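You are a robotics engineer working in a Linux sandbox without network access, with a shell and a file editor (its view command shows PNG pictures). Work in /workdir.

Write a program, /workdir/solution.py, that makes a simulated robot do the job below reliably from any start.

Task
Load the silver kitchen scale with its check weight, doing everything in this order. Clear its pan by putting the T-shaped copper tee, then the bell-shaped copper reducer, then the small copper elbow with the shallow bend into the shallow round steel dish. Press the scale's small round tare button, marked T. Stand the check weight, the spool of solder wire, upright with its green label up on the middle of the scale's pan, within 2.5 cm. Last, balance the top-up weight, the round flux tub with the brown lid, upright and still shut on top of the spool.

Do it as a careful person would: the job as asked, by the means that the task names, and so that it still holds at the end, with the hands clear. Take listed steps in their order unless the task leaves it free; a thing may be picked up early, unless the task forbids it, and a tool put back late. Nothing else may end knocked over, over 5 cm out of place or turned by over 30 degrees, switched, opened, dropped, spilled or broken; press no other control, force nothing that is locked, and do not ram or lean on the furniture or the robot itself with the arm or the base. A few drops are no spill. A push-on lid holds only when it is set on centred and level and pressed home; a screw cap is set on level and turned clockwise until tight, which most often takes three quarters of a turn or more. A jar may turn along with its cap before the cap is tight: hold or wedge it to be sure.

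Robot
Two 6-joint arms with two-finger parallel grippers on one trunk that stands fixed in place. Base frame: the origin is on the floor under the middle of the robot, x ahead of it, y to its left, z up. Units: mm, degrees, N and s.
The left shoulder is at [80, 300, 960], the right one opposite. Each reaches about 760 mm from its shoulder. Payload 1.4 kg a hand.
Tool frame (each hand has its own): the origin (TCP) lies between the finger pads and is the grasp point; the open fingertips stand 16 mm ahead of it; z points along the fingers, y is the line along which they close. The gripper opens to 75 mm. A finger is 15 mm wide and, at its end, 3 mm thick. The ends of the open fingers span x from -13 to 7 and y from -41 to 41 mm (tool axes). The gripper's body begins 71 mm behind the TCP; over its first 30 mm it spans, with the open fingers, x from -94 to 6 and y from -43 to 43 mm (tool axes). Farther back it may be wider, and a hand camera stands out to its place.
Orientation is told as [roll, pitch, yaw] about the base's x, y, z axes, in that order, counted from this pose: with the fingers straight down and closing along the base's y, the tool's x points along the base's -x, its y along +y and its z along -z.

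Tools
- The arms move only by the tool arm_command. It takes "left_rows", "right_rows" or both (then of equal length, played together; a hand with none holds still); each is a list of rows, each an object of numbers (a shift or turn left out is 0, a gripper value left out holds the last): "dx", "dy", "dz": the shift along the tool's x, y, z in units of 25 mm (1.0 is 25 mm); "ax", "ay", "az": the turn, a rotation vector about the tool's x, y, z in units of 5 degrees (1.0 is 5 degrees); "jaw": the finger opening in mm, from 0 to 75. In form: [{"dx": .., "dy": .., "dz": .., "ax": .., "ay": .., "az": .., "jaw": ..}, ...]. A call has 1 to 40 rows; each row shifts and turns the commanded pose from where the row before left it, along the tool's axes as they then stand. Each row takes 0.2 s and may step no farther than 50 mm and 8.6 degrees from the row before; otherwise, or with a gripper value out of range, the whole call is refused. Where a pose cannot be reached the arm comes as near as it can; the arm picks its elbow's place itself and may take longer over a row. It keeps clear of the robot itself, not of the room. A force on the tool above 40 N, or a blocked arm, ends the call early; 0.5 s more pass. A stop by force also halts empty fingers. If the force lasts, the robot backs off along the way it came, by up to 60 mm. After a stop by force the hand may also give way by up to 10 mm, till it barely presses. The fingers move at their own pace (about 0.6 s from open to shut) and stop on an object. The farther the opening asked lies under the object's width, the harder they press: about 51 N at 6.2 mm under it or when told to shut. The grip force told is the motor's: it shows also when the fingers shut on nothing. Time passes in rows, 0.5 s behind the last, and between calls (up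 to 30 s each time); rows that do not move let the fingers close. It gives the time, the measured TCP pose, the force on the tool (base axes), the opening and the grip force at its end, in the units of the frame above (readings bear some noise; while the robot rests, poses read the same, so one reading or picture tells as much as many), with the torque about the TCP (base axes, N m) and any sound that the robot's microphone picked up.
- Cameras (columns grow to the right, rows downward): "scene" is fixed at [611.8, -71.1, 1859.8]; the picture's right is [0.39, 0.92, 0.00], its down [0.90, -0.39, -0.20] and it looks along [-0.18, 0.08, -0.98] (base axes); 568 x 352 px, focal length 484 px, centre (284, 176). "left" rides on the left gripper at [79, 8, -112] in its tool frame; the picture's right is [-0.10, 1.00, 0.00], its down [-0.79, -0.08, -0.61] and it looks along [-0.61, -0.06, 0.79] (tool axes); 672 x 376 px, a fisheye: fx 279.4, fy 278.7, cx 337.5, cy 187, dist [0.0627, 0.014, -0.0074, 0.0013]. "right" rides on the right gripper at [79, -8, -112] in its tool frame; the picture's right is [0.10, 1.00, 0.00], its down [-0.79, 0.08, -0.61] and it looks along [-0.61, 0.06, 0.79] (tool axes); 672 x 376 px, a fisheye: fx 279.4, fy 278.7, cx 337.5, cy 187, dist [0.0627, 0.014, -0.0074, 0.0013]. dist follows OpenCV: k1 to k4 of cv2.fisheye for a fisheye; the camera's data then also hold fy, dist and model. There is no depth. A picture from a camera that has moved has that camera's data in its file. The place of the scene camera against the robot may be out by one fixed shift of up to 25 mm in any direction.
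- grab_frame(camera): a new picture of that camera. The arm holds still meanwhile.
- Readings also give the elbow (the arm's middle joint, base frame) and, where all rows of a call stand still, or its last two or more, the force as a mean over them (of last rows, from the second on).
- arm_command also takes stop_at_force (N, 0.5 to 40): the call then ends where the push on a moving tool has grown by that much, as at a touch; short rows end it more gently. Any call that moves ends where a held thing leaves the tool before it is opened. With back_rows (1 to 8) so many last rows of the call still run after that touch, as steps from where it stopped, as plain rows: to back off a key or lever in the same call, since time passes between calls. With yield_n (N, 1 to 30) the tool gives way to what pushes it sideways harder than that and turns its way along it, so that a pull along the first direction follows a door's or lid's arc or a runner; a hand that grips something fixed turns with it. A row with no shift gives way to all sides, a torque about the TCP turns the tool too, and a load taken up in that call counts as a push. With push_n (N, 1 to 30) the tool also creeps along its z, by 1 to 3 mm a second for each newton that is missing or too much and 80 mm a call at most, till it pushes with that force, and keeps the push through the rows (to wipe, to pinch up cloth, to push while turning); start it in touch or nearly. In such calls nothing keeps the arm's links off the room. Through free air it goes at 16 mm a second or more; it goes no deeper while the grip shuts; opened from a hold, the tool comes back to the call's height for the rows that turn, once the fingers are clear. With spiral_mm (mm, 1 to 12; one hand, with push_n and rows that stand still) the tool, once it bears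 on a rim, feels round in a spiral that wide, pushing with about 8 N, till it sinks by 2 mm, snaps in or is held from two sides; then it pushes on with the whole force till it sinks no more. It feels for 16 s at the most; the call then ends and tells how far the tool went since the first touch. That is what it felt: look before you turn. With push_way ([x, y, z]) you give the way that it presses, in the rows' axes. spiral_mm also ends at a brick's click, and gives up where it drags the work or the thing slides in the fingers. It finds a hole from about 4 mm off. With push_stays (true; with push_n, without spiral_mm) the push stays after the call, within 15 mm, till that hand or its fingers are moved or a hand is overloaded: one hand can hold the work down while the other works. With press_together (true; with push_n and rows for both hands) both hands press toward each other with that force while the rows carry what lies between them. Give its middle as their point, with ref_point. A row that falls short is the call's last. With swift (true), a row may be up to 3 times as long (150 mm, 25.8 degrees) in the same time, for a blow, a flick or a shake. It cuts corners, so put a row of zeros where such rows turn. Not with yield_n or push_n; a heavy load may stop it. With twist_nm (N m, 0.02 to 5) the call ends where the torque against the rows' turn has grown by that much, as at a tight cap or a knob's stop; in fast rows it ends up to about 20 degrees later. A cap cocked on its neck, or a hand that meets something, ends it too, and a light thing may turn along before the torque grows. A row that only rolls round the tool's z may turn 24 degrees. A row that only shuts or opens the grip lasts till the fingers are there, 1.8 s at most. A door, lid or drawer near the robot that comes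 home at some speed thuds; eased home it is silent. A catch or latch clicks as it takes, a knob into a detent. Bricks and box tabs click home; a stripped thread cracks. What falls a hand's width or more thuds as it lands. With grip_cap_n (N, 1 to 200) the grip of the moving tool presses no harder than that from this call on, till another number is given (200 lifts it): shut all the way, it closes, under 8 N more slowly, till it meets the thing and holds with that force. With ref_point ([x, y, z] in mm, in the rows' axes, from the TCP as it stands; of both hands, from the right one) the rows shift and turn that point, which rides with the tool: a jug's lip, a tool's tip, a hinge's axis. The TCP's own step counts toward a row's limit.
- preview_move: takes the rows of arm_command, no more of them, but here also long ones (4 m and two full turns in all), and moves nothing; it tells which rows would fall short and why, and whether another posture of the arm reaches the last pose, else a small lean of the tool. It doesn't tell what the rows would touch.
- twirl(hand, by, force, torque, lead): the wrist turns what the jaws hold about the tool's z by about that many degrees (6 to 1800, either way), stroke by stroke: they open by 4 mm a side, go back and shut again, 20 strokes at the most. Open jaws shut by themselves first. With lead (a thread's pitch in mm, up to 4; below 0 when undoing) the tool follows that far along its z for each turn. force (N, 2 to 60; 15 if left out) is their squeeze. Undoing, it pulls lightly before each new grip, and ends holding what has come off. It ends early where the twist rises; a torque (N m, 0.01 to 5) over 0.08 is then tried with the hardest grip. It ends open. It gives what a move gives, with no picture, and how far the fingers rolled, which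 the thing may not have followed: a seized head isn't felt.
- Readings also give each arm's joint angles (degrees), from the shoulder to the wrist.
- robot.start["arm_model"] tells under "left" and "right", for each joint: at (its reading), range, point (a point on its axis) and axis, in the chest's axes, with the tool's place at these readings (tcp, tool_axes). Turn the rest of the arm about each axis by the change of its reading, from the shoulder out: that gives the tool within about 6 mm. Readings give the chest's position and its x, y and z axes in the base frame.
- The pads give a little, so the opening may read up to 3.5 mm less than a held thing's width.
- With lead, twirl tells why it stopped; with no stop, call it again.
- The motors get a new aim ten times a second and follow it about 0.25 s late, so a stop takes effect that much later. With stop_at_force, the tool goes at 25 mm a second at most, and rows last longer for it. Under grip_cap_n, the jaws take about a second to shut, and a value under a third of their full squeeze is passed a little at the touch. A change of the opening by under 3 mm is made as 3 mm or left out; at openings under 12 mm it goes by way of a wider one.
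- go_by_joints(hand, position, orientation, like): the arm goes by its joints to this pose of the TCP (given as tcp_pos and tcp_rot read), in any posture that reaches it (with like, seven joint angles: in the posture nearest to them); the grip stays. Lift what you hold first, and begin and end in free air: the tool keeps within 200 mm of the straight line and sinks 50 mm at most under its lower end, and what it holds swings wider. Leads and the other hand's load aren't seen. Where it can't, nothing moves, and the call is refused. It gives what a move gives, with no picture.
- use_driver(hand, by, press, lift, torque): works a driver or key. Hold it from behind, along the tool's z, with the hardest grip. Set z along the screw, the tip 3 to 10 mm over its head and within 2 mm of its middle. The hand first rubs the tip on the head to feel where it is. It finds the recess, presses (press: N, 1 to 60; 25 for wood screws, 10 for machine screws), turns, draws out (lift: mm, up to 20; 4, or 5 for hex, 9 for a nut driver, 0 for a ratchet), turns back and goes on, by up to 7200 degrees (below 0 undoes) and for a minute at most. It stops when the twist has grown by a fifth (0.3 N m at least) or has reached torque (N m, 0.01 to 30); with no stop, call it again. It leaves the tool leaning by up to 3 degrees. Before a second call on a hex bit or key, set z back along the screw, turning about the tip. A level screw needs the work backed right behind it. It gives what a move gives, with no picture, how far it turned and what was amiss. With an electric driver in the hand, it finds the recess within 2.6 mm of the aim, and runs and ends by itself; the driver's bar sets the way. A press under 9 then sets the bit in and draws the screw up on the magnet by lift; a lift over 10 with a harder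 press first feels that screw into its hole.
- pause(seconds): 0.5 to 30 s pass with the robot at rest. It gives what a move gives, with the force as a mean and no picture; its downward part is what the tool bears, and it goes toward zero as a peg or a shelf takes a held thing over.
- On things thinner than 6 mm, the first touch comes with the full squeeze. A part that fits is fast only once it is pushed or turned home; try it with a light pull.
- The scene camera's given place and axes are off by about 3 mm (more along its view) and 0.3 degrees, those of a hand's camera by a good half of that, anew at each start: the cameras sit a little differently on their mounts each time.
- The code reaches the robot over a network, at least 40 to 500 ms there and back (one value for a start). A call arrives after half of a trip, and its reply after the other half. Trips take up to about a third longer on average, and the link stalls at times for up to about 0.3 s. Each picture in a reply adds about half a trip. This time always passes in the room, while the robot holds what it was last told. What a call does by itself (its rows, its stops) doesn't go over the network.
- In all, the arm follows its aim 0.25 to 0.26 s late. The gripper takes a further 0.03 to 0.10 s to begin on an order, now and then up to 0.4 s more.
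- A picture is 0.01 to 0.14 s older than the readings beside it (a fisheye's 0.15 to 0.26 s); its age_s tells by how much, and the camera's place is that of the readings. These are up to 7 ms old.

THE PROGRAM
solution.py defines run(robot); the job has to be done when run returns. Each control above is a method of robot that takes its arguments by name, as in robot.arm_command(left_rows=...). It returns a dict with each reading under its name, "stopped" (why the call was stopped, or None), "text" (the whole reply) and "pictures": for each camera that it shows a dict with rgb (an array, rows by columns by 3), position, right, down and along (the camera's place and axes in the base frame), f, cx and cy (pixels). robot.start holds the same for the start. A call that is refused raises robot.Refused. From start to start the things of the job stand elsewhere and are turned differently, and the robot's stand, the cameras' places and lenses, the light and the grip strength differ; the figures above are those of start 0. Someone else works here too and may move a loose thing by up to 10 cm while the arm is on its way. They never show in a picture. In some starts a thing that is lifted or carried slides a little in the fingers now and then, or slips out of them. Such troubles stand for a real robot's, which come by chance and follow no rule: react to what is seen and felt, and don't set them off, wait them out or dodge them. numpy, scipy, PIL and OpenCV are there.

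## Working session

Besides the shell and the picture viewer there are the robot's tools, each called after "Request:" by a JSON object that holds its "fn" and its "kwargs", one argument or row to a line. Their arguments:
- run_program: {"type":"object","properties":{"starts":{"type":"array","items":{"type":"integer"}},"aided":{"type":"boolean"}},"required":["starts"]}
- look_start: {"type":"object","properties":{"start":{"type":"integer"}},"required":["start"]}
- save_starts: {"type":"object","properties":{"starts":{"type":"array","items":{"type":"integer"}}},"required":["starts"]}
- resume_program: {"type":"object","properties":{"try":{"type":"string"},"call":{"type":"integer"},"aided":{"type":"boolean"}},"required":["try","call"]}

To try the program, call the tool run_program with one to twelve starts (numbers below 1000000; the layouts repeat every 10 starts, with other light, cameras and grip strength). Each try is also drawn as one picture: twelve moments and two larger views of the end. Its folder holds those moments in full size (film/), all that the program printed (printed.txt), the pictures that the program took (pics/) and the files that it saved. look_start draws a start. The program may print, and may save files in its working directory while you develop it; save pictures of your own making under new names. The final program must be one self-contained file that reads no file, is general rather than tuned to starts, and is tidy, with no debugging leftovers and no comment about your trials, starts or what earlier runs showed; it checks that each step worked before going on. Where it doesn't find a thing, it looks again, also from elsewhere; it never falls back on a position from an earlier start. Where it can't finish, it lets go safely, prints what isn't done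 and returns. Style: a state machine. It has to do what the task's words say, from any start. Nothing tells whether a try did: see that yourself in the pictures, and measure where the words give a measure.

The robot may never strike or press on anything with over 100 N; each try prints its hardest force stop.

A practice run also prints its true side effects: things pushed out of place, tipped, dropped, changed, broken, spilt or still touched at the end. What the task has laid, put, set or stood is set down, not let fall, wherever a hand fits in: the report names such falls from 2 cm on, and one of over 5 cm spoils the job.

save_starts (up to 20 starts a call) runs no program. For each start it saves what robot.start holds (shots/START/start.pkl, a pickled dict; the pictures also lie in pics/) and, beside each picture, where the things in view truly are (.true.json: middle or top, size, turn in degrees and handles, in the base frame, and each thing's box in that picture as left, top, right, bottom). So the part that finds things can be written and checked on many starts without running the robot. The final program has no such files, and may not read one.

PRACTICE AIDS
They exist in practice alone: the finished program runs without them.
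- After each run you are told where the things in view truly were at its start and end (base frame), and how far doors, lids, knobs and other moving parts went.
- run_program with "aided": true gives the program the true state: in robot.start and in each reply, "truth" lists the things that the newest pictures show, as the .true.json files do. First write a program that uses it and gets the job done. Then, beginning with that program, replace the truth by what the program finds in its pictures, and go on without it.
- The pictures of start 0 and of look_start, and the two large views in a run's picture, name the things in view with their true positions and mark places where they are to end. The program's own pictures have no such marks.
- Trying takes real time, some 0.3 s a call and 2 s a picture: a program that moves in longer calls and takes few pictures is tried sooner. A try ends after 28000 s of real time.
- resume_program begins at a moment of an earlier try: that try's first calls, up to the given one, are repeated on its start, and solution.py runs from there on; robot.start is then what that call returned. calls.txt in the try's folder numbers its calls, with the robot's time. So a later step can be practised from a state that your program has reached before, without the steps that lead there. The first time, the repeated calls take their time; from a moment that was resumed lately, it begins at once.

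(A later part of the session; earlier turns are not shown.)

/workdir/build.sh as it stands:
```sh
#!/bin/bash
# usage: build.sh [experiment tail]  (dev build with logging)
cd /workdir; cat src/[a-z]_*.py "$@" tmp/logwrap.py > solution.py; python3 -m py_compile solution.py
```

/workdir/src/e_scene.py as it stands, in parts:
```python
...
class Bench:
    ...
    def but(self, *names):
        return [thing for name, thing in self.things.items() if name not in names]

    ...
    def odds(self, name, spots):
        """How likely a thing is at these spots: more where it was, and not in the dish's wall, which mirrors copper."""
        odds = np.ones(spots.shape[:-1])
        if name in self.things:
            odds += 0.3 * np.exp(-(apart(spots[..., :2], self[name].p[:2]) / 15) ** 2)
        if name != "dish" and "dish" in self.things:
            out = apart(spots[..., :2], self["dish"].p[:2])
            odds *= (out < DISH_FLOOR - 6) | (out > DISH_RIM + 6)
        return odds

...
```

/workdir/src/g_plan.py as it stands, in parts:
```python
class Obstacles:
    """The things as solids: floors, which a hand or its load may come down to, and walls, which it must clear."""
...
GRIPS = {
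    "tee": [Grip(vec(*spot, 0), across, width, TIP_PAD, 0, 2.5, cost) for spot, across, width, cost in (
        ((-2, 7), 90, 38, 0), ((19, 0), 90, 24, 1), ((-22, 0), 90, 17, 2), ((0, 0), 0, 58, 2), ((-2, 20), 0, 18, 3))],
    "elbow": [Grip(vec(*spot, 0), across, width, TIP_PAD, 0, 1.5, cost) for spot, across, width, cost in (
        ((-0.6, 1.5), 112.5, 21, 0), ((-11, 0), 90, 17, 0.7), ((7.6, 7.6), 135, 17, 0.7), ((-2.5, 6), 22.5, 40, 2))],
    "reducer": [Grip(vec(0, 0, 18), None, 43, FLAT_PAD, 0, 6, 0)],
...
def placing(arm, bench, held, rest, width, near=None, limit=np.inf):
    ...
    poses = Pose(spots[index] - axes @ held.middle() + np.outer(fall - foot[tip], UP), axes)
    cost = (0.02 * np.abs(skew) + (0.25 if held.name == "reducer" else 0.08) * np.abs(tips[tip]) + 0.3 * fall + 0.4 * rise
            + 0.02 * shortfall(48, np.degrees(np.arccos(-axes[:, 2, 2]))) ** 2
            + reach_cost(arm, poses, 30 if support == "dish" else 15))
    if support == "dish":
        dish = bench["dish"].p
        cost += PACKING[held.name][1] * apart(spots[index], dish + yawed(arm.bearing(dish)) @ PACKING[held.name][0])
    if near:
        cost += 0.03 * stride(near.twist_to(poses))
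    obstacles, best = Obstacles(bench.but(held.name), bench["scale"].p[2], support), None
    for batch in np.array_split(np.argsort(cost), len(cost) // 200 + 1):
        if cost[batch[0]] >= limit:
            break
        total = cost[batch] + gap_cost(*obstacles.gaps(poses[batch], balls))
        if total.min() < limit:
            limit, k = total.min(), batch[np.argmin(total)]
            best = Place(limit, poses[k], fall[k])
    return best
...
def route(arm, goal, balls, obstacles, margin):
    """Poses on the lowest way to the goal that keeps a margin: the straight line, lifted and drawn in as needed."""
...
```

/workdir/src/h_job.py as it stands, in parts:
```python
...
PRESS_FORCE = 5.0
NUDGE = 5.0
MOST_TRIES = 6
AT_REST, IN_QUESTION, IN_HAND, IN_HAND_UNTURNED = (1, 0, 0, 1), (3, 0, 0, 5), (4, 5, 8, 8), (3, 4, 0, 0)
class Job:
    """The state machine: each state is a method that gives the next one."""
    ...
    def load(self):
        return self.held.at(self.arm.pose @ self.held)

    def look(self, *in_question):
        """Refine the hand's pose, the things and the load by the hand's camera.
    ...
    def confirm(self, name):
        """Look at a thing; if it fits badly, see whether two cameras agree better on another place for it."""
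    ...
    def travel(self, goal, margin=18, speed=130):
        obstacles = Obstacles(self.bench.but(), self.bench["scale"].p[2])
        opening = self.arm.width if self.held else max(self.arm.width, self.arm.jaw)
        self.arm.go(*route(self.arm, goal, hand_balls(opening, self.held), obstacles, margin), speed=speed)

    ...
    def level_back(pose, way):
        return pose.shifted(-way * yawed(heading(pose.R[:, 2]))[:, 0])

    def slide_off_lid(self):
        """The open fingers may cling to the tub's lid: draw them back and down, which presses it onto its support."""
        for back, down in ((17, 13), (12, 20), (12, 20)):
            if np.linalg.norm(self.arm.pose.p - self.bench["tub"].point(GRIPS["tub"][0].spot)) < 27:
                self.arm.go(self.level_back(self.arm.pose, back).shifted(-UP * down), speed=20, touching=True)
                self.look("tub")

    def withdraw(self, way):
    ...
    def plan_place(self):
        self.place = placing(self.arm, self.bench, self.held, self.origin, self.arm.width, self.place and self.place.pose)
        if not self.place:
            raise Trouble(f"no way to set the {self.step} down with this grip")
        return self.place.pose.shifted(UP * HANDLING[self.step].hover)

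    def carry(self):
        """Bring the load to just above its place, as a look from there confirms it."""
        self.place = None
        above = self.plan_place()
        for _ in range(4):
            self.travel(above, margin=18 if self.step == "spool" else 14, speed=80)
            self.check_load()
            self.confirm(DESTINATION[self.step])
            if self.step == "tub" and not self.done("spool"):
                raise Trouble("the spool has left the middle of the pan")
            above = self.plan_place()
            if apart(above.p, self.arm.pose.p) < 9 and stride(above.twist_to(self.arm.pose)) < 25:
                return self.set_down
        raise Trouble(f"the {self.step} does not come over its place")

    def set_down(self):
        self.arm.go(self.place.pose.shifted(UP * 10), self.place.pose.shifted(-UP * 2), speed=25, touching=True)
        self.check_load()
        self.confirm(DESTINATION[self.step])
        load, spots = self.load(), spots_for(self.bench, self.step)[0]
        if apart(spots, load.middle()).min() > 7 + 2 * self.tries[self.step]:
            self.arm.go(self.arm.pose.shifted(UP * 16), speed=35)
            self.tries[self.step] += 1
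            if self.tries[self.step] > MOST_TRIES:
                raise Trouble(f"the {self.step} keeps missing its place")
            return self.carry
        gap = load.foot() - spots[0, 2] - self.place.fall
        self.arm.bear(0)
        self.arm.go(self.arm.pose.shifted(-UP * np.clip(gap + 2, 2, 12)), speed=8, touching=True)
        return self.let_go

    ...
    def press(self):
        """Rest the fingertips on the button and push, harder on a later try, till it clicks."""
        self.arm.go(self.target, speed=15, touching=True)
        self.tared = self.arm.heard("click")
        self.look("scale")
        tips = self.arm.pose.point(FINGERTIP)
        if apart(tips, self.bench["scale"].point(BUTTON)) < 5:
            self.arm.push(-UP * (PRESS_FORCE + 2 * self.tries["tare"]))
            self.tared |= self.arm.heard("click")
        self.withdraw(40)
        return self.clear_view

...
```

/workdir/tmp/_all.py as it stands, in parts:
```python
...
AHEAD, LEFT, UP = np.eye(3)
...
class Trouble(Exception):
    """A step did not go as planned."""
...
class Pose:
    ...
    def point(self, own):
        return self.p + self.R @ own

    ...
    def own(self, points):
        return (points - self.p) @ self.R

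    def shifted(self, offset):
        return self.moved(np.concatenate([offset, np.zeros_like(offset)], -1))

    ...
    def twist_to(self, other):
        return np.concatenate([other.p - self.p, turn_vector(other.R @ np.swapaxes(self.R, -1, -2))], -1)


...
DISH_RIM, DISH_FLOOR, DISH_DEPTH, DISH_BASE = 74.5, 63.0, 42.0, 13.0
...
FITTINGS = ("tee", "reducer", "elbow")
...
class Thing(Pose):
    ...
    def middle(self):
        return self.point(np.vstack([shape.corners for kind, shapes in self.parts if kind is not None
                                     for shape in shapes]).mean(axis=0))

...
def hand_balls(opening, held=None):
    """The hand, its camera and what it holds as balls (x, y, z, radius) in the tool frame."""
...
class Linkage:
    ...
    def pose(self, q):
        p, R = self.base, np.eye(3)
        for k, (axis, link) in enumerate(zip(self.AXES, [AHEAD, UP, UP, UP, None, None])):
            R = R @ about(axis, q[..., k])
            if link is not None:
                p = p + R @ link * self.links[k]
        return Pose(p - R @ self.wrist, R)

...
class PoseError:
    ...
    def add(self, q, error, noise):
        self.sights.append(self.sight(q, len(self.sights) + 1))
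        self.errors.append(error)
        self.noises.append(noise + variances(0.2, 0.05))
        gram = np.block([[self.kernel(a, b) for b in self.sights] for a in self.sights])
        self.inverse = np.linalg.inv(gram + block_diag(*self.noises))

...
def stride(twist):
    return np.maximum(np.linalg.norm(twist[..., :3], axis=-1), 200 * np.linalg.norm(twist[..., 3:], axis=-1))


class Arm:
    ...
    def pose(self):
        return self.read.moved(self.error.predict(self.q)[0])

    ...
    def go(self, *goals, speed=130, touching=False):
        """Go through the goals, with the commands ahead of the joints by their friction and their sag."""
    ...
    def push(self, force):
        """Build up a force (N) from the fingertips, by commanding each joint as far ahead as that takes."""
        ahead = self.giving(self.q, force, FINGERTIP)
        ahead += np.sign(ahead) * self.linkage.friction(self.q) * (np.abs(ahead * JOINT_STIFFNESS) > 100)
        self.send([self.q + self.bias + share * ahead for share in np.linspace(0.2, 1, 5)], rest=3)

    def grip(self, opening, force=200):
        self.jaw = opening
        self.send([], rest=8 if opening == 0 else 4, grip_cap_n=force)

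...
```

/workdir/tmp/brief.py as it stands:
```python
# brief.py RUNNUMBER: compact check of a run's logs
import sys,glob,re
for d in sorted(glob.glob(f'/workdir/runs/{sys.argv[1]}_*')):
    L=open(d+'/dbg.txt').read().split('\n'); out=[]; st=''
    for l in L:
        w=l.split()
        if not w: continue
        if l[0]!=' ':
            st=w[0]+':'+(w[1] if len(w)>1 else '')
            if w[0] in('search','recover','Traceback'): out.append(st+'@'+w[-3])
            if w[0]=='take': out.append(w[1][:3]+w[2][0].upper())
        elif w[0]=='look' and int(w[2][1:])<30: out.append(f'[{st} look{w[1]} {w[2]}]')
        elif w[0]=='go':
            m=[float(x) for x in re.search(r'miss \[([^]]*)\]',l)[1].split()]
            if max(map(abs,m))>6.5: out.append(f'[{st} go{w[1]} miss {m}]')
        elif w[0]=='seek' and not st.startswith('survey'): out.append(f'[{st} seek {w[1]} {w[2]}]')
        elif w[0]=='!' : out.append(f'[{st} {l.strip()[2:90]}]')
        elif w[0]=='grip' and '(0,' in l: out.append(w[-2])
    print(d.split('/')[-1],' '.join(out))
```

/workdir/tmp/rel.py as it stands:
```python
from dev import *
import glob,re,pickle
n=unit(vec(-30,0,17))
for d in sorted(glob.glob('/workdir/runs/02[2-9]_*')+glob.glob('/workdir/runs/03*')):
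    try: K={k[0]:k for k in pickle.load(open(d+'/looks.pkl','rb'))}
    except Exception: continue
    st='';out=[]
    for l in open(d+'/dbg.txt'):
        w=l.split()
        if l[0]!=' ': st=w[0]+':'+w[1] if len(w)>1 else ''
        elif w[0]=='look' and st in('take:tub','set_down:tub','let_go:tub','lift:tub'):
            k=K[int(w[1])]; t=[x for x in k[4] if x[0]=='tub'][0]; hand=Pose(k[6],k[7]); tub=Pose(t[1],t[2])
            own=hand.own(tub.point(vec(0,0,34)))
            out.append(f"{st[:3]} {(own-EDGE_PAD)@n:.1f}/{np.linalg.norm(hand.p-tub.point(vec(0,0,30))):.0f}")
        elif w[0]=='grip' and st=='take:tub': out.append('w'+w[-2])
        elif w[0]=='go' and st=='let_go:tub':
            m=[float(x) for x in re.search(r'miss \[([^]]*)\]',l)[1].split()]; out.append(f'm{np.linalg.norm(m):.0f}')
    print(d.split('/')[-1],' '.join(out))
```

```bash
cd /workdir; python3 - <<'E'
import re
def sub(f,a,b):
    s=open(f).read(); assert s.count(a)==1,(f,a,s.count(a)); open(f,'w').write(s.replace(a,b))
J='src/h_job.py'
sub(J,'''        for back, down in ((17, 13), (12, 20), (12, 20)):
            if np.linalg.norm(self.arm.pose.p - self.bench["tub"].point(GRIPS["tub"][0].spot)) < 27:
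                self.arm.go(self.level_back(self.arm.pose, back).shifted(-UP * down), speed=20, touching=True)
                self.look("tub")
''','''        for back, down in ((17, 13), (13, 20), (16, 26), (18, 32), (18, 32)):
            if np.linalg.norm(self.arm.pose.p - self.bench["tub"].point(GRIPS["tub"][0].spot)) > 37:
                return
            self.arm.go(self.level_back(self.arm.pose, back).shifted(-UP * down), speed=20, touching=True)
            self.confirm("tub")
        raise Trouble("the tub clings to the fingers")
''')
sub(J,'''        for _ in range(4):
            self.travel(above, margin''','''        for leeway in (9, 9, 12, 15, 18):
            self.travel(above, margin''')
sub(J,'''< 9 and stride(above.twist_to(self.arm.pose)) < 25:''','''< leeway and stride(above.twist_to(self.arm.pose)) < 3 * leeway:''')
sub(J,'''> 7 + 2 * self.tries[self.step]:
            self.arm.go(self.arm.pose.shifted(UP * 16), speed=35)
            self.tries[self.step] += 1
            if self.tries[self.step] > MOST_TRIES:
''','''> min(8 + 2 * self.tries[self.step, "missed"], 15):
            self.arm.go(self.arm.pose.shifted(UP * 16), speed=35)
            self.tries[self.step, "missed"] += 1
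            if self.tries[self.step, "missed"] > MOST_TRIES:
''')
sub(J,'MOST_TRIES = 6','MOST_TRIES = 8')
sub(J,'self.arm.push(-UP * (PRESS_FORCE + 2 * self.tries["tare"]))','self.arm.push(-UP * (PRESS_FORCE + 2 * min(self.tries["tare"], 5)))')
sub('src/g_plan.py','''        cost += 0.03 * stride(near.twist_to(poses))
    obstacles, best''','''        cost += 0.08 * stride(near.twist_to(poses))
    obstacles, best''')
sub('src/e_scene.py','''odds *= (out < DISH_FLOOR - 6) | (out > DISH_RIM + 6)''','''odds *= (out < DISH_FLOOR - 6) & (name in FITTINGS) | (out > DISH_RIM + 6)''')
E
cat > tmp/ex_drop.py <<'E'


import random as _random
_rnd = _random.Random(); _dropped = set(); _carry = Job.carry
DROP = {"tee": (0.15, 0.75), "reducer": (0.15, 0.75), "elbow": (0.15, 0.75), "spool": (0.25, 0.8), "tub": (0.3, 0.9)}
def carry(self):
    if self.step in _dropped or self.step not in DROP:
        return _carry(self)
    _dropped.add(self.step)
    self.place = None
    above = self.plan_place()
    obstacles = Obstacles(self.bench.but(), self.bench["scale"].p[2])
    way = route(self.arm, above, hand_balls(self.arm.width, self.held), obstacles, 18 if self.step == "spool" else 14)
    share = _rnd.uniform(*DROP[self.step])
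    self.arm.go(*way[:5 + int(share * (len(way) - 10)) + 1], speed=80)
    print("DROP", self.step, round(share, 2), np.round(self.bench["scale"].own(self.load().middle())))
    self.arm.grip(min(self.arm.width + 14, 75))
    self.arm.width = 0
    raise Trouble("test drop")
Job.carry = carry
E
./build.sh tmp/ex_drop.py
```

```text
(no output)
```

Request:
{"fn": "run_program", "kwargs": {
  "starts": [300,301,302,303,306,307]
}}

```text
start 300: the program ran to its end; ended at 70 s after 26 calls; force stops 0; side effects: none; picture: runs/030_start300/film.png
truly, at the start (base frame, mm): copper tee middle [608.0, 67.0, 919.0], turned 90.0 degrees; steel parts dish middle [646.0, 214.0, 911.0], turned 170.0 degrees; copper reducer coupling middle [619.0, -33.0, 942.0], turned -18.0 degrees; shallow copper elbow middle [545.0, 75.0, 917.0], turned 90.0 degrees; kitchen scale tare button middle [474.0, -35.0, 909.0], slid to -0.0 (shut 0.0, open 2.0); solder wire spool middle [556.0, -214.0, 911.0], turned 90.0 degrees; kitchen scale pan top [578.0, 20.0, 908.0], turned -90.0 degrees; flux tub middle [460.0, 210.0, 908.0], turned 90.0 degrees; flux tub lid middle [460.0, 210.0, 924.0], turned 90.0 degrees; eighth bend of the thin copper strip middle [420.0, 541.0, 890.0], turned to -0.0 degrees (shut 0.0, open 70.0); seventh bend of the thin copper strip middle [457.0, 542.0, 890.0], turned to -0.0 degrees (shut 0.0, open 70.0); sixth bend of the thin copper strip middle [493.0, 542.0, 890.0], turned to -0.0 degrees (shut 0.0, open 70.0); fifth bend of the thin copper strip middle [529.0, 543.0, 890.0], turned to -0.0 degrees (shut 0.0, open 70.0); thin copper strip middle [565.0, 543.0, 890.0], turned 90.0 degrees; kitchen scale middle [560.0, 20.0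, 899.0], turned -90.0 degrees; fourth bend of the thin copper strip middle [601.0, 544.0, 890.0], turned to -0.0 degrees (shut 0.0, open 70.0)
truly, at the end (base frame, mm): copper tee middle [629.0, 129.0, 901.0], turned 92.0 degrees; steel parts dish middle [646.0, 214.0, 911.0], turned 170.0 degrees; copper reducer coupling middle [619.0, -33.0, 942.0], turned -18.0 degrees; shallow copper elbow middle [545.0, 75.0, 917.0], turned 90.0 degrees; kitchen scale tare button middle [474.0, -35.0, 909.0], slid to -0.0 (shut 0.0, open 2.0); solder wire spool middle [556.0, -214.0, 911.0], turned 90.0 degrees; kitchen scale pan top [578.0, 20.0, 908.0], turned -90.0 degrees; flux tub lid middle [460.0, 210.0, 924.0], turned 90.0 degrees; first bend of the large copper sheet middle [628.0, 600.0, 890.0], turned to -0.0 degrees (shut 0.0, open 45.0); second bend of the large copper sheet middle [628.0, 657.0, 890.0], turned to -0.0 degrees (shut 0.0, open 45.0)
truly, parts that move: kitchen scale tare button slides from 0 (shut) to 2 (open) mm: -0 at the start, -0 to -0 on the way, -0 at the end; eighth bend of the thin copper strip turns from 0 (shut) to 70 (open) degrees: -0 at the start, -0 to -0 on the way, -0 at the end; seventh bend of the thin copper strip turns from 0 (shut) to 70 (open) degrees: -0 at the start, -0 to -0 on the way, -0 at the end; sixth bend of the thin copper strip turns from 0 (shut) to 70 (open) degrees: -0 at the start, -0 to -0 on the way, -0 at the end; fifth bend of the thin copper strip turns from 0 (shut) to 70 (open) degrees: -0 at the start, -0 to -0 on the way, -0 at the end; fourth bend of the thin copper strip turns from 0 (shut) to 70 (open) degrees: -0 at the start, -0 to -0 on the way, -0 at the end; third bend of the thin copper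 strip turns from 0 (shut) to 70 (open) degrees: -0 at the start, -0 to -0 on the way, -0 at the end; first bend of the large copper sheet turns from 0 (shut) to 45 (open) degrees: -0 at the start, -0 to -0 on the way, -0 at the end
DROP tee 0.26 [57. 84. 61.]
Trouble in carry (tee): test drop
Trouble in approach (tee): no way to bring the tee to its place
Trouble in approach (tee): no way to bring the tee to its place
Trouble in approach (tee): no way to bring the tee to its place
Trouble in approach (tee): no way to bring the tee to its place
Trouble in approach (tee): no way to bring the tee to its place
Trouble in approach (tee): no way to bring the tee to its place
Trouble in approach (tee): no way to bring the tee to its place
Not done: put the tee into the dish; put the reducer into the dish; put the elbow into the dish; press the tare button; stand the spool on the middle of the pan; balance the tub on the spool

start 301: the program ran to its end; ended at 394 s after 166 calls; force stops 0; side effects: copper tee was let fall 4 cm into its place; shallow copper elbow was let fall 3 cm into its place; picture: runs/030_start301/film.png
truly, at the start (base frame, mm): copper tee middle [558.0, 117.0, 919.0], turned 90.0 degrees; steel parts dish middle [589.0, 258.0, 911.0], turned 81.0 degrees; copper reducer coupling middle [472.0, 39.0, 942.0], turned 70.0 degrees; shallow copper elbow middle [495.0, 125.0, 917.0], turned 90.0 degrees; kitchen scale tare button middle [424.0, 15.0, 909.0], slid to -0.0 (shut 0.0, open 2.0); solder wire spool middle [490.0, -142.0, 911.0], turned 90.0 degrees; kitchen scale pan top [528.0, 70.0, 908.0], turned -90.0 degrees; flux tub middle [410.0, 260.0, 908.0], turned 90.0 degrees; flux tub lid middle [410.0, 260.0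, 924.0], turned 90.0 degrees; kitchen scale middle [510.0, 70.0, 899.0], turned -90.0 degrees; tape measure middle [660.0, -130.0, 923.0], turned 120.0 degrees; eighth bend of the thin copper strip middle [370.0, 591.0, 890.0], turned to -0.0 degrees (shut 0.0, open 70.0); seventh bend of the thin copper strip middle [407.0, 592.0, 890.0], turned to -0.0 degrees (shut 0.0, open 70.0); sixth bend of the thin copper strip middle [443.0, 592.0, 890.0], turned to -0.0 degrees (shut 0.0, open 70.0); fifth bend of the thin copper strip middle [479.0, 593.0, 890.0], turned to -0.0 degrees (shut 0.0, open 70.0); thin copper strip middle [515.0, 593.0, 890.0], turned 90.0 degrees
truly, at the end (base frame, mm): copper tee middle [583.0, 237.0, 915.0], turned -125.0 degrees; steel parts dish middle [589.0, 258.0, 911.0], turned 81.0 degrees; copper reducer coupling middle [621.0, 274.0, 938.0], turned 135.0 degrees; shallow copper elbow middle [549.0, 249.0, 915.0], turned -123.0 degrees; kitchen scale tare button middle [424.0, 15.0, 909.0], slid to -0.0 (shut 0.0, open 2.0); solder wire spool middle [498.0, 54.0, 929.0], turned 135.0 degrees; kitchen scale pan top [528.0, 70.0, 908.0], turned -90.0 degrees; flux tub middle [521.0, 77.0, 968.0], turned 105.0 degrees; flux tub lid middle [521.0, 77.0, 984.0], turned 105.0 degrees
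truly, parts that move: kitchen scale tare button slides from 0 (shut) to 2 (open) mm: -0 at the start, -0 to 2 on the way, -0 at the end; eighth bend of the thin copper strip turns from 0 (shut) to 70 (open) degrees: -0 at the start, -0 to -0 on the way, -0 at the end; seventh bend of the thin copper strip turns from 0 (shut) to 70 (open) degrees: -0 at the start, -0 to -0 on the way, -0 at the end; sixth bend of the thin copper strip turns from 0 (shut) to 70 (open) degrees: -0 at the start, -0 to -0 on the way, -0 at the end; fifth bend of the thin copper strip turns from 0 (shut) to 70 (open) degrees: -0 at the start, -0 to -0 on the way, -0 at the end; fourth bend of the thin copper strip turns from 0 (shut) to 70 (open) degrees: -0 at the start, -0 to -0 on the way, -0 at the end; third bend of the thin copper strip turns from 0 (shut) to 70 (open) degrees: -0 at the start, -0 to -0 on the way, -0 at the end; first bend of the thin copper strip turns from 0 (shut) to 70 (open) degrees: -0 at the start, -0 to -0 on the way, -0 at the end
DROP tee 0.43 [ 59. 121.  73.]
Trouble in carry (tee): test drop
DROP reducer 0.15 [-17.  -2.  81.]
Trouble in carry (reducer): test drop
DROP elbow 0.58 [ 35. 153.  69.]
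Trouble in carry (elbow): test drop
DROP spool 0.55 [ 14. -91.  64.]
Trouble in carry (spool): test drop
The spool has been moved.
Trouble in approach (spool): no way to bring the spool to its place
DROP tub 0.42 [-45. 112.  69.]
Trouble in carry (tub): test drop
The job is done.

start 302: the program ran to its end; ended at 236 s after 103 calls; force stops 0; side effects: none; picture: runs/030_start302/film.png
truly, at the start (base frame, mm): copper tee middle [558.0, 67.0, 919.0], turned 90.0 degrees; steel parts dish middle [544.0, 206.0, 911.0], turned 174.0 degrees; copper reducer coupling middle [467.0, -2.0, 942.0], turned 96.0 degrees; shallow copper elbow middle [495.0, 75.0, 917.0], turned 90.0 degrees; kitchen scale tare button middle [424.0, -35.0, 909.0], slid to -0.0 (shut 0.0, open 2.0); solder wire spool middle [520.0, -207.0, 911.0], turned 90.0 degrees; kitchen scale pan top [528.0, 20.0, 908.0], turned -90.0 degrees; flux tub middle [410.0, 210.0, 908.0], turned 90.0 degrees; flux tub lid middle [410.0, 210.0, 924.0], turned 90.0 degrees; eighth bend of the thin copper strip middle [370.0, 541.0, 890.0], turned to -0.0 degrees (shut 0.0, open 70.0); seventh bend of the thin copper strip middle [407.0, 542.0, 890.0], turned to -0.0 degrees (shut 0.0, open 70.0); sixth bend of the thin copper strip middle [443.0, 542.0, 890.0], turned to -0.0 degrees (shut 0.0, open 70.0); fifth bend of the thin copper strip middle [479.0, 543.0, 890.0], turned to -0.0 degrees (shut 0.0, open 70.0); thin copper strip middle [515.0, 543.0, 890.0], turned 90.0 degrees; fourth bend of the thin copper strip middle [551.0, 544.0, 890.0], turned to -0.0 degrees (shut 0.0, open 70.0); kitchen scale middle [510.0, 20.0, 899.0], turned -90.0 degrees
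truly, at the end (base frame, mm): copper tee middle [563.0, 236.0, 915.0], turned 65.0 degrees; steel parts dish middle [544.0, 206.0, 911.0], turned 174.0 degrees; copper reducer coupling middle [471.0, 142.0, 910.0], turned 54.0 degrees; shallow copper elbow middle [511.0, 167.0, 919.0], turned -155.0 degrees; kitchen scale tare button middle [424.0, -35.0, 909.0], slid to -0.0 (shut 0.0, open 2.0); solder wire spool middle [520.0, -207.0, 911.0], turned 90.0 degrees; kitchen scale pan top [528.0, 20.0, 908.0], turned -90.0 degrees; flux tub middle [410.0, 210.0, 908.0], turned 90.0 degrees; eighth bend of the thin copper strip middle [370.0, 541.0, 890.0], turned to -0.0 degrees (shut 0.0, open 70.0); seventh bend of the thin copper strip middle [407.0, 542.0, 890.0], turned to -0.0 degrees (shut 0.0, open 70.0); sixth bend of the thin copper strip middle [443.0, 542.0, 890.0], turned to -0.0 degrees (shut 0.0, open 70.0); fifth bend of the thin copper strip middle [479.0, 543.0, 890.0], turned to -0.0 degrees (shut 0.0, open 70.0); flux tub lid middle [410.0, 210.0, 924.0], turned 90.0 degrees; thin copper strip middle [515.0, 543.0, 890.0], turned 90.0 degrees; fourth bend of the thin copper strip middle [551.0, 544.0, 890.0], turned to -0.0 degrees (shut 0.0, open 70.0); third bend of the thin copper strip middle [587.0, 544.0, 890.0], turned to -0.0 degrees (shut 0.0, open 70.0)
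truly, parts that move: kitchen scale tare button slides from 0 (shut) to 2 (open) mm: -0 at the start, -0 to -0 on the way, -0 at the end; eighth bend of the thin copper strip turns from 0 (shut) to 70 (open) degrees: -0 at the start, -0 to -0 on the way, -0 at the end; seventh bend of the thin copper strip turns from 0 (shut) to 70 (open) degrees: -0 at the start, -0 to -0 on the way, -0 at the end; sixth bend of the thin copper strip turns from 0 (shut) to 70 (open) degrees: -0 at the start, -0 to -0 on the way, -0 at the end; fifth bend of the thin copper strip turns from 0 (shut) to 70 (open) degrees: -0 at the start, -0 to -0 on the way, -0 at the end; fourth bend of the thin copper strip turns from 0 (shut) to 70 (open) degrees: -0 at the start, -0 to -0 on the way, -0 at the end; third bend of the thin copper strip turns from 0 (shut) to 70 (open) degrees: -0 at the start, -0 to -0 on the way, -0 at the end; first bend of the large copper sheet turns from 0 (shut) to 45 (open) degrees: -0 at the start, -0 to -0 on the way, -0 at the end
DROP tee 0.19 [46. 71. 66.]
Trouble in carry (tee): test drop
The reducer has been moved.
DROP reducer 0.57 [37. 84. 88.]
Trouble in carry (reducer): test drop
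The reducer has been moved.
Trouble in approach (reducer): no way to bring the reducer to its place
The reducer has been moved.
Trouble in approach (reducer): no way to bring the reducer to its place
DROP elbow 0.51 [ -8. 120.  68.]
Trouble in carry (elbow): test drop
The elbow has been moved.
Trouble in approach (elbow): no way to bring the elbow to its place
Trouble in approach (elbow): no way to bring the elbow to its place
Trouble in approach (elbow): no way to bring the elbow to its place
Trouble in approach (elbow): no way to bring the elbow to its place
Trouble in approach (elbow): no way to bring the elbow to its place
Trouble in approach (elbow): no way to bring the elbow to its place
Trouble in approach (elbow): no way to bring the elbow to its place
Not done: put the elbow into the dish; press the tare button; stand the spool on the middle of the pan; balance the tub on the spool

start 303: the program ran to its end; ended at 321 s after 128 calls; force stops 0; side effects: none; picture: runs/030_start303/film.png
truly, at the start (base frame, mm): copper tee middle [558.0, 117.0, 919.0], turned 90.0 degrees; steel parts dish middle [654.0, 261.0, 911.0], turned -108.0 degrees; copper reducer coupling middle [493.0, 49.0, 942.0], turned 173.0 degrees; shallow copper elbow middle [495.0, 125.0, 917.0], turned 90.0 degrees; kitchen scale tare button middle [424.0, 15.0, 909.0], slid to -0.0 (shut 0.0, open 2.0); solder wire spool middle [447.0, -133.0, 911.0], turned 90.0 degrees; kitchen scale pan top [528.0, 70.0, 908.0], turned -90.0 degrees; flux tub middle [410.0, 260.0, 908.0], turned 90.0 degrees; flux tub lid middle [410.0, 260.0, 924.0], turned 90.0 degrees; kitchen scale middle [510.0, 70.0, 899.0], turned -90.0 degrees; tape measure middle [660.0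, -130.0, 923.0], turned 120.0 degrees; eighth bend of the thin copper strip middle [370.0, 591.0, 890.0], turned to -0.0 degrees (shut 0.0, open 70.0); seventh bend of the thin copper strip middle [407.0, 592.0, 890.0], turned to -0.0 degrees (shut 0.0, open 70.0); sixth bend of the thin copper strip middle [443.0, 592.0, 890.0], turned to -0.0 degrees (shut 0.0, open 70.0); fifth bend of the thin copper strip middle [479.0, 593.0, 890.0], turned to -0.0 degrees (shut 0.0, open 70.0); thin copper strip middle [515.0, 593.0, 890.0], turned 90.0 degrees
truly, at the end (base frame, mm): copper tee middle [586.0, 189.0, 910.0], turned -162.0 degrees; steel parts dish middle [654.0, 264.0, 911.0], turned -109.0 degrees; copper reducer coupling middle [493.0, 48.0, 942.0], turned 172.0 degrees; shallow copper elbow middle [496.0, 125.0, 917.0], turned 89.0 degrees; kitchen scale tare button middle [423.0, 15.0, 909.0], slid to -0.0 (shut 0.0, open 2.0); solder wire spool middle [447.0, -133.0, 911.0], turned 90.0 degrees; kitchen scale pan top [528.0, 68.0, 908.0], turned -91.0 degrees; eighth bend of the thin copper strip middle [370.0, 591.0, 890.0], turned to -0.0 degrees (shut 0.0, open 70.0); flux tub lid middle [410.0, 260.0, 924.0], turned 90.0 degrees; seventh bend of the thin copper strip middle [407.0, 592.0, 890.0], turned to -0.0 degrees (shut 0.0, open 70.0); sixth bend of the thin copper strip middle [443.0, 592.0, 890.0], turned to -0.0 degrees (shut 0.0, open 70.0); fourth bend of the thin copper strip middle [551.0, 594.0, 890.0], turned to -0.0 degrees (shut 0.0, open 70.0); third bend of the thin copper strip middle [587.0, 594.0, 890.0], turned to -0.0 degrees (shut 0.0, open 70.0); first bend of the large copper sheet middle [578.0, 650.0, 890.0], turned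 to -0.0 degrees (shut 0.0, open 45.0); second bend of the thin copper strip middle [623.0, 595.0, 890.0], turned to -0.0 degrees (shut 0.0, open 70.0); second bend of the large copper sheet middle [578.0, 707.0, 890.0], turned to -0.0 degrees (shut 0.0, open 45.0)
truly, parts that move: kitchen scale tare button slides from 0 (shut) to 2 (open) mm: -0 at the start, -0 to -0 on the way, -0 at the end; eighth bend of the thin copper strip turns from 0 (shut) to 70 (open) degrees: -0 at the start, -0 to -0 on the way, -0 at the end; seventh bend of the thin copper strip turns from 0 (shut) to 70 (open) degrees: -0 at the start, -0 to -0 on the way, -0 at the end; sixth bend of the thin copper strip turns from 0 (shut) to 70 (open) degrees: -0 at the start, -0 to -0 on the way, -0 at the end; fifth bend of the thin copper strip turns from 0 (shut) to 70 (open) degrees: -0 at the start, -0 to -0 on the way, -0 at the end; fourth bend of the thin copper strip turns from 0 (shut) to 70 (open) degrees: -0 at the start, -0 to -0 on the way, -0 at the end; third bend of the thin copper strip turns from 0 (shut) to 70 (open) degrees: -0 at the start, -0 to -0 on the way, -0 at the end; first bend of the large copper sheet turns from 0 (shut) to 45 (open) degrees: -0 at the start, -0 to -0 on the way, -0 at the end
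DROP tee 0.24 [65. 79. 50.]
Trouble in carry (tee): test drop
Trouble in take (tee): the fingers shut to 24 mm instead of 38
The tee has been moved.
Trouble in take (tee): the fingers shut to 25 mm instead of 38
The tee has been moved.
Trouble in take (tee): the fingers shut to 25 mm instead of 38
The tee has been moved.
The tee has been moved.
The tee has been moved.
Trouble in take (tee): the fingers shut to 24 mm instead of 38
Trouble in take (tee): the fingers shut to 24 mm instead of 38
Trouble in take (tee): the tee is not between the fingers
Trouble in take (tee): the fingers shut to 23 mm instead of 38
Not done: put the tee into the dish; put the reducer into the dish; put the elbow into the dish; press the tare button; stand the spool on the middle of the pan; balance the tub on the spool

start 306: the program ran to its end; ended at 189 s after 69 calls; force stops 0; side effects: none; picture: runs/030_start306/film.png
truly, at the start (base frame, mm): copper tee middle [608.0, 17.0, 919.0], turned 90.0 degrees; steel parts dish middle [664.0, 170.0, 911.0], turned -123.0 degrees; copper reducer coupling middle [509.0, -55.0, 942.0], turned 103.0 degrees; shallow copper elbow middle [545.0, 25.0, 917.0], turned 90.0 degrees; kitchen scale tare button middle [474.0, -85.0, 909.0], slid to -0.0 (shut 0.0, open 2.0); solder wire spool middle [461.0, -267.0, 911.0], turned 90.0 degrees; kitchen scale pan top [578.0, -30.0, 908.0], turned -90.0 degrees; flux tub middle [460.0, 160.0, 908.0], turned 90.0 degrees; flux tub lid middle [460.0, 160.0, 924.0], turned 90.0 degrees; eighth bend of the thin copper strip middle [420.0, 491.0, 890.0], turned to -0.0 degrees (shut 0.0, open 70.0); seventh bend of the thin copper strip middle [457.0, 492.0, 890.0], turned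 to -0.0 degrees (shut 0.0, open 70.0); sixth bend of the thin copper strip middle [493.0, 492.0, 890.0], turned to -0.0 degrees (shut 0.0, open 70.0); fifth bend of the thin copper strip middle [529.0, 493.0, 890.0], turned to -0.0 degrees (shut 0.0, open 70.0); thin copper strip middle [565.0, 493.0, 890.0], turned 90.0 degrees; fourth bend of the thin copper strip middle [601.0, 494.0, 890.0], turned to -0.0 degrees (shut 0.0, open 70.0); kitchen scale middle [560.0, -30.0, 899.0], turned -90.0 degrees
truly, at the end (base frame, mm): copper tee middle [646.0, 75.0, 902.0], turned -125.0 degrees; steel parts dish middle [666.0, 163.0, 911.0], turned -127.0 degrees; copper reducer coupling middle [509.0, -55.0, 942.0], turned 103.0 degrees; shallow copper elbow middle [545.0, 25.0, 917.0], turned 90.0 degrees; kitchen scale tare button middle [474.0, -85.0, 909.0], slid to -0.0 (shut 0.0, open 2.0); solder wire spool middle [461.0, -267.0, 911.0], turned 90.0 degrees; kitchen scale pan top [578.0, -31.0, 908.0], turned -91.0 degrees; flux tub middle [460.0, 160.0, 908.0], turned 90.0 degrees; sixth bend of the thin copper strip middle [493.0, 492.0, 890.0], turned to -0.0 degrees (shut 0.0, open 70.0); fifth bend of the thin copper strip middle [529.0, 493.0, 890.0], turned to -0.0 degrees (shut 0.0, open 70.0); thin copper strip middle [565.0, 493.0, 890.0], turned 90.0 degrees; flux tub lid middle [460.0, 160.0, 924.0], turned 90.0 degrees; fourth bend of the thin copper strip middle [601.0, 494.0, 890.0], turned to -0.0 degrees (shut 0.0, open 70.0); third bend of the thin copper strip middle [637.0, 494.0, 890.0], turned to -0.0 degrees (shut 0.0, open 70.0); first bend of the large copper sheet middle [628.0, 550.0, 890.0], turned to -0.0 degrees (shut 0.0, open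 45.0); second bend of the large copper sheet middle [628.0, 607.0, 890.0], turned to -0.0 degrees (shut 0.0, open 45.0)
truly, parts that move: kitchen scale tare button slides from 0 (shut) to 2 (open) mm: -0 at the start, -0 to -0 on the way, -0 at the end; eighth bend of the thin copper strip turns from 0 (shut) to 70 (open) degrees: -0 at the start, -0 to -0 on the way, -0 at the end; seventh bend of the thin copper strip turns from 0 (shut) to 70 (open) degrees: -0 at the start, -0 to -0 on the way, -0 at the end; sixth bend of the thin copper strip turns from 0 (shut) to 70 (open) degrees: -0 at the start, -0 to -0 on the way, -0 at the end; fifth bend of the thin copper strip turns from 0 (shut) to 70 (open) degrees: -0 at the start, -0 to -0 on the way, -0 at the end; fourth bend of the thin copper strip turns from 0 (shut) to 70 (open) degrees: -0 at the start, -0 to -0 on the way, -0 at the end; third bend of the thin copper strip turns from 0 (shut) to 70 (open) degrees: -0 at the start, -0 to -0 on the way, -0 at the end; first bend of the large copper sheet turns from 0 (shut) to 45 (open) degrees: -0 at the start, -0 to -0 on the way, -0 at the end
DROP tee 0.31 [62. 87. 56.]
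Trouble in carry (tee): test drop
Trouble in lift (tee): the tee does not come up
Trouble in lift (tee): the tee is not in the fingers
Trouble in take (tee): the fingers shut to 0 mm instead of 58
Trouble in approach (tee): no way to bring the tee to its place
Trouble in approach (tee): no way to bring the tee to its place
Trouble in approach (tee): no way to bring the tee to its place
Trouble in approach (tee): no way to bring the tee to its place
Not done: put the tee into the dish; put the reducer into the dish; put the elbow into the dish; press the tare button; stand the spool on the middle of the pan; balance the tub on the spool

start 307: the program ran to its end; ended at 720 s after 278 calls; force stops 0; side effects: flux tub/cap is still touched; shallow copper elbow was let fall 4 cm into its place; picture: runs/030_start307/film.png
truly, at the start (base frame, mm): copper tee middle [508.0, 17.0, 919.0], turned 90.0 degrees; steel parts dish middle [588.0, 169.0, 911.0], turned -18.0 degrees; copper reducer coupling middle [441.0, -59.0, 942.0], turned 24.0 degrees; shallow copper elbow middle [445.0, 25.0, 917.0], turned 90.0 degrees; kitchen scale tare button middle [374.0, -85.0, 909.0], slid to -0.0 (shut 0.0, open 2.0); solder wire spool middle [461.0, -259.0, 911.0], turned 90.0 degrees; kitchen scale pan top [478.0, -30.0, 908.0], turned -90.0 degrees; flux tub middle [360.0, 160.0, 908.0], turned 90.0 degrees; eighth bend of the thin copper strip middle [320.0, 491.0, 890.0], turned to -0.0 degrees (shut 0.0, open 70.0); seventh bend of the thin copper strip middle [357.0, 492.0, 890.0], turned to -0.0 degrees (shut 0.0, open 70.0); sixth bend of the thin copper strip middle [393.0, 492.0, 890.0], turned to -0.0 degrees (shut 0.0, open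 70.0); fifth bend of the thin copper strip middle [429.0, 493.0, 890.0], turned to -0.0 degrees (shut 0.0, open 70.0); thin copper strip middle [465.0, 493.0, 890.0], turned 90.0 degrees; tape measure middle [610.0, -230.0, 923.0], turned 120.0 degrees; fourth bend of the thin copper strip middle [501.0, 494.0, 890.0], turned to -0.0 degrees (shut 0.0, open 70.0); third bend of the thin copper strip middle [537.0, 494.0, 890.0], turned to -0.0 degrees (shut 0.0, open 70.0)
truly, at the end (base frame, mm): copper tee middle [611.0, 204.0, 915.0], turned 79.0 degrees; steel parts dish middle [587.0, 170.0, 911.0], turned -20.0 degrees; copper reducer coupling middle [611.0, 145.0, 938.0], turned 44.0 degrees; shallow copper elbow middle [578.0, 158.0, 914.0], turned -136.0 degrees; kitchen scale tare button middle [374.0, -84.0, 909.0], slid to -0.0 (shut 0.0, open 2.0); solder wire spool middle [443.0, -45.0, 929.0], turned 107.0 degrees; kitchen scale pan top [480.0, -34.0, 908.0], turned -93.0 degrees; flux tub middle [215.0, 502.0, 1034.0], turned 165.0 degrees; flux tub lid middle [220.0, 510.0, 1048.0], turned 165.0 degrees; eighth bend of the thin copper strip middle [320.0, 491.0, 890.0], turned to -0.0 degrees (shut 0.0, open 70.0); seventh bend of the thin copper strip middle [357.0, 492.0, 890.0], turned to -0.0 degrees (shut 0.0, open 70.0); sixth bend of the thin copper strip middle [393.0, 492.0, 890.0], turned to -0.0 degrees (shut 0.0, open 70.0); fifth bend of the thin copper strip middle [429.0, 493.0, 890.0], turned to -0.0 degrees (shut 0.0, open 70.0); thin copper strip middle [465.0, 493.0, 890.0], turned 90.0 degrees; fourth bend of the thin copper strip middle [501.0, 494.0, 890.0], turned to -0.0 degrees (shut 0.0, open 70.0); first bend of the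 large copper sheet middle [528.0, 550.0, 890.0], turned to -0.0 degrees (shut 0.0, open 45.0)
truly, parts that move: kitchen scale tare button slides from 0 (shut) to 2 (open) mm: -0 at the start, -0 to 2 on the way, -0 at the end; eighth bend of the thin copper strip turns from 0 (shut) to 70 (open) degrees: -0 at the start, -0 to -0 on the way, -0 at the end; seventh bend of the thin copper strip turns from 0 (shut) to 70 (open) degrees: -0 at the start, -0 to -0 on the way, -0 at the end; sixth bend of the thin copper strip turns from 0 (shut) to 70 (open) degrees: -0 at the start, -0 to -0 on the way, -0 at the end; fifth bend of the thin copper strip turns from 0 (shut) to 70 (open) degrees: -0 at the start, -0 to -0 on the way, -0 at the end; fourth bend of the thin copper strip turns from 0 (shut) to 70 (open) degrees: -0 at the start, -0 to -0 on the way, -0 at the end; third bend of the thin copper strip turns from 0 (shut) to 70 (open) degrees: -0 at the start, -0 to -0 on the way, -0 at the end; first bend of the large copper sheet turns from 0 (shut) to 45 (open) degrees: -0 at the start, -0 to -0 on the way, -0 at the end
DROP tee 0.42 [ 78. 114.  70.]
Trouble in carry (tee): test drop
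The tee has been moved.
Trouble in take (tee): the hand does not come to its place
Trouble in take (tee): stopped in row 5 (left hand): the held thing left the tool
DROP reducer 0.53 [63. 86. 80.]
Trouble in carry (reducer): test drop
DROP elbow 0.72 [ 68. 166.  70.]
Trouble in carry (elbow): test drop
DROP spool 0.6 [ 25. -91.  63.]
Trouble in carry (spool): test drop
Trouble in take (spool): the hand does not come to its place
The spool has been moved.
DROP tub 0.63 [-23.  60. 102.]
Trouble in carry (tub): test drop
Not seen: tub
Not seen: tub
Not seen: tub
Not seen: tub
Not seen: tub
Not seen: tub
Not seen: tub
Not seen: tub
Not seen: tub
Not done: balance the tub on the spool
```

```bash
cd /workdir; python3 tmp/brief.py 030 | sed 's/\[[a-z_]*:[a-z]* seek scale [0-9.]*\] //g'
```

```text
030_start300 teeL 38.8 recover:tee@16 recover:tee@19 recover:tee@20 recover:tee@21 recover:tee@22 recover:tee@23 recover:tee@24 recover:tee@25
030_start301 teeL 39.2 recover:tee@16 redL 44.6 recover:reducer@30 redL 44.6 elbL 17.3 recover:elbow@69 [press:tare 81 ['heard: click']] spoR 55.4 recover:spool@97 [approach:spool look102 s7] [approach:spool seek spool 0.24] [approach:spool seek spool 0.32] recover:spool@104 [approach:spool look110 s8] [approach:spool seek spool 0.23] [approach:spool seek spool 0.23] [approach:spool look113 s4] [approach:spool seek spool 0.16] [approach:spool seek spool 0.25] spoL [take:spool look116 s10] 54.7 [lift:spool look119 s14] [set_down:spool go123 miss [5.0, -3.1, 9.8]] [set_down:spool go126 miss [3.1, -0.5, 8.2]] tubL 73.8 recover:tub@142 tubL 73.4
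030_start302 teeL 38.9 recover:tee@16 teeL 24.1 [approach:reducer seek reducer 0.54] [approach:reducer seek reducer 0.40] redL 44.6 recover:reducer@53 [approach:reducer seek reducer 0.62] [approach:reducer seek reducer 0.34] [approach:reducer seek reducer 0.63] [approach:reducer seek reducer 0.34] recover:reducer@61 [approach:reducer seek reducer 0.37] [approach:reducer seek reducer 0.37] [approach:reducer seek reducer 0.39] [approach:reducer seek reducer 0.16] recover:reducer@70 elbL 17.5 recover:elbow@85 [approach:elbow seek elbow 0.52] [approach:elbow seek elbow 0.26] [approach:elbow seek elbow 0.52] [approach:elbow seek elbow 0.48] recover:elbow@93 recover:elbow@97 recover:elbow@98 recover:elbow@99 recover:elbow@100 recover:elbow@101 recover:elbow@102
030_start303 teeL 38.9 recover:tee@16 [approach:tee seek tee 0.45] [approach:tee seek tee 0.29] [approach:tee look24 s22] teeL [take:tee look26 s18] 23.7 recover:tee@27 [approach:tee seek tee 0.44] [approach:tee seek tee 0.26] teeL [take:tee look39 s15] 25.2 recover:tee@40 [approach:tee seek tee 0.46] [approach:tee seek tee 0.24] [approach:tee look50 s25] [approach:tee look52 s22] [approach:tee seek tee 0.22] [approach:tee seek tee 0.02] teeL [take:tee look55 s12] 24.8 recover:tee@56 [approach:tee seek tee 0.43] [approach:tee seek tee 0.20] [approach:tee seek tee 0.25] [approach:tee seek tee 0.06] [approach:tee seek tee 0.28] [approach:tee seek tee 0.05] [approach:tee look73 s17] [approach:tee seek tee 0.29] [approach:tee seek tee 0.19] [approach:tee look75 s28] [approach:tee seek tee 0.29] [approach:tee seek tee 0.18] teeL [take:tee look78 s18] 24.1 recover:tee@79 [approach:tee look89 s22] [approach:tee seek tee 0.36] [approach:tee seek tee 0.22] teeL [take:tee look92 s25] [take:tee look95 s24] [take:tee look98 s24] 24.1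 recover:tee@99 [approach:tee seek tee 0.38] [approach:tee seek tee 0.17] [approach:tee look108 s25] [approach:tee seek tee 0.46] [approach:tee seek tee 0.18] teeL [take:tee look111 s22] recover:tee@111 [approach:tee seek tee 0.38] [approach:tee seek tee 0.17] [approach:tee seek tee 0.43] [approach:tee seek tee 0.17] teeL [take:tee look123 s28] 23.3 recover:tee@124
030_start306 teeL 38.8 recover:tee@16 teeL 20.1 [lift:tee go27 miss [-9.5, 1.5, -16.6]] [lift:tee go28 miss [-7.6, -0.2, -13.9]] [lift:tee go29 miss [-5.8, 2.0, -12.4]] recover:tee@29 teeL 34.6 recover:tee@45 teeL 0.0 recover:tee@62 recover:tee@65 recover:tee@66 recover:tee@67 recover:tee@68
030_start307 teeL 39.1 recover:tee@16 [approach:tee seek tee 0.10] [approach:tee seek tee 0.27] teeL recover:tee@40 teeL [take:tee 55 ['stopped in row 5 (left hand): the held thing left the tool; the commanded pose is n] recover:tee@56 teeL 17.5 [set_down:tee look73 s28] redL 44.5 recover:reducer@90 redL 44.3 elbL 18.2 recover:elbow@123 [press:tare 135 ['heard: click']] spoR 55.7 recover:spool@149 [approach:spool seek spool 0.29] [approach:spool seek spool 0.30] [approach:spool seek spool 0.30] [approach:spool seek spool 0.32] spoR [take:spool go161 miss [-1.4, 0.2, 8.6]] [take:spool go164 miss [-2.5, -1.2, 7.8]] [take:spool go167 miss [-2.2, -0.2, 8.0]] [take:spool go169 miss [1.8, 0.7, -8.5]] [take:spool go170 miss [-0.3, 0.1, 8.8]] [take:spool go172 miss [2.3, -0.1, -8.4]] [take:spool go173 miss [0.5, 0.8, 8.7]] [take:spool go175 miss [1.2, -0.3, -6.8]] recover:spool@175 [approach:spool seek spool 0.23] [approach:spool seek spool 0.32] [approach:spool seek spool 0.23] [approach:spool seek spool 0.32] [approach:spool seek spool 0.21] [approach:spool seek spool 0.26] spoR 60.8 [set_down:spool go200 miss [1.7, 0.6, 7.1]] tubL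 73.5 recover:tub@219 search:tub@222 [search:tub seek tub 0.04] [search:tub seek tub 0.00] search:tub@229 [search:tub seek tub 0.08] [search:tub seek tub 0.00] search:tub@236 [search:tub seek tub 0.06] [search:tub seek tub 0.00] search:tub@243 [search:tub seek tub 0.09] [search:tub seek tub 0.00] search:tub@250 [search:tub seek tub 0.08] [search:tub seek tub 0.00] search:tub@257 [search:tub seek tub 0.09] [search:tub seek tub 0.00] search:tub@264 [search:tub seek tub 0.09] [search:tub seek tub 0.00] search:tub@271 [search:tub seek tub 0.09] [search:tub seek tub 0.00] search:tub@278
```

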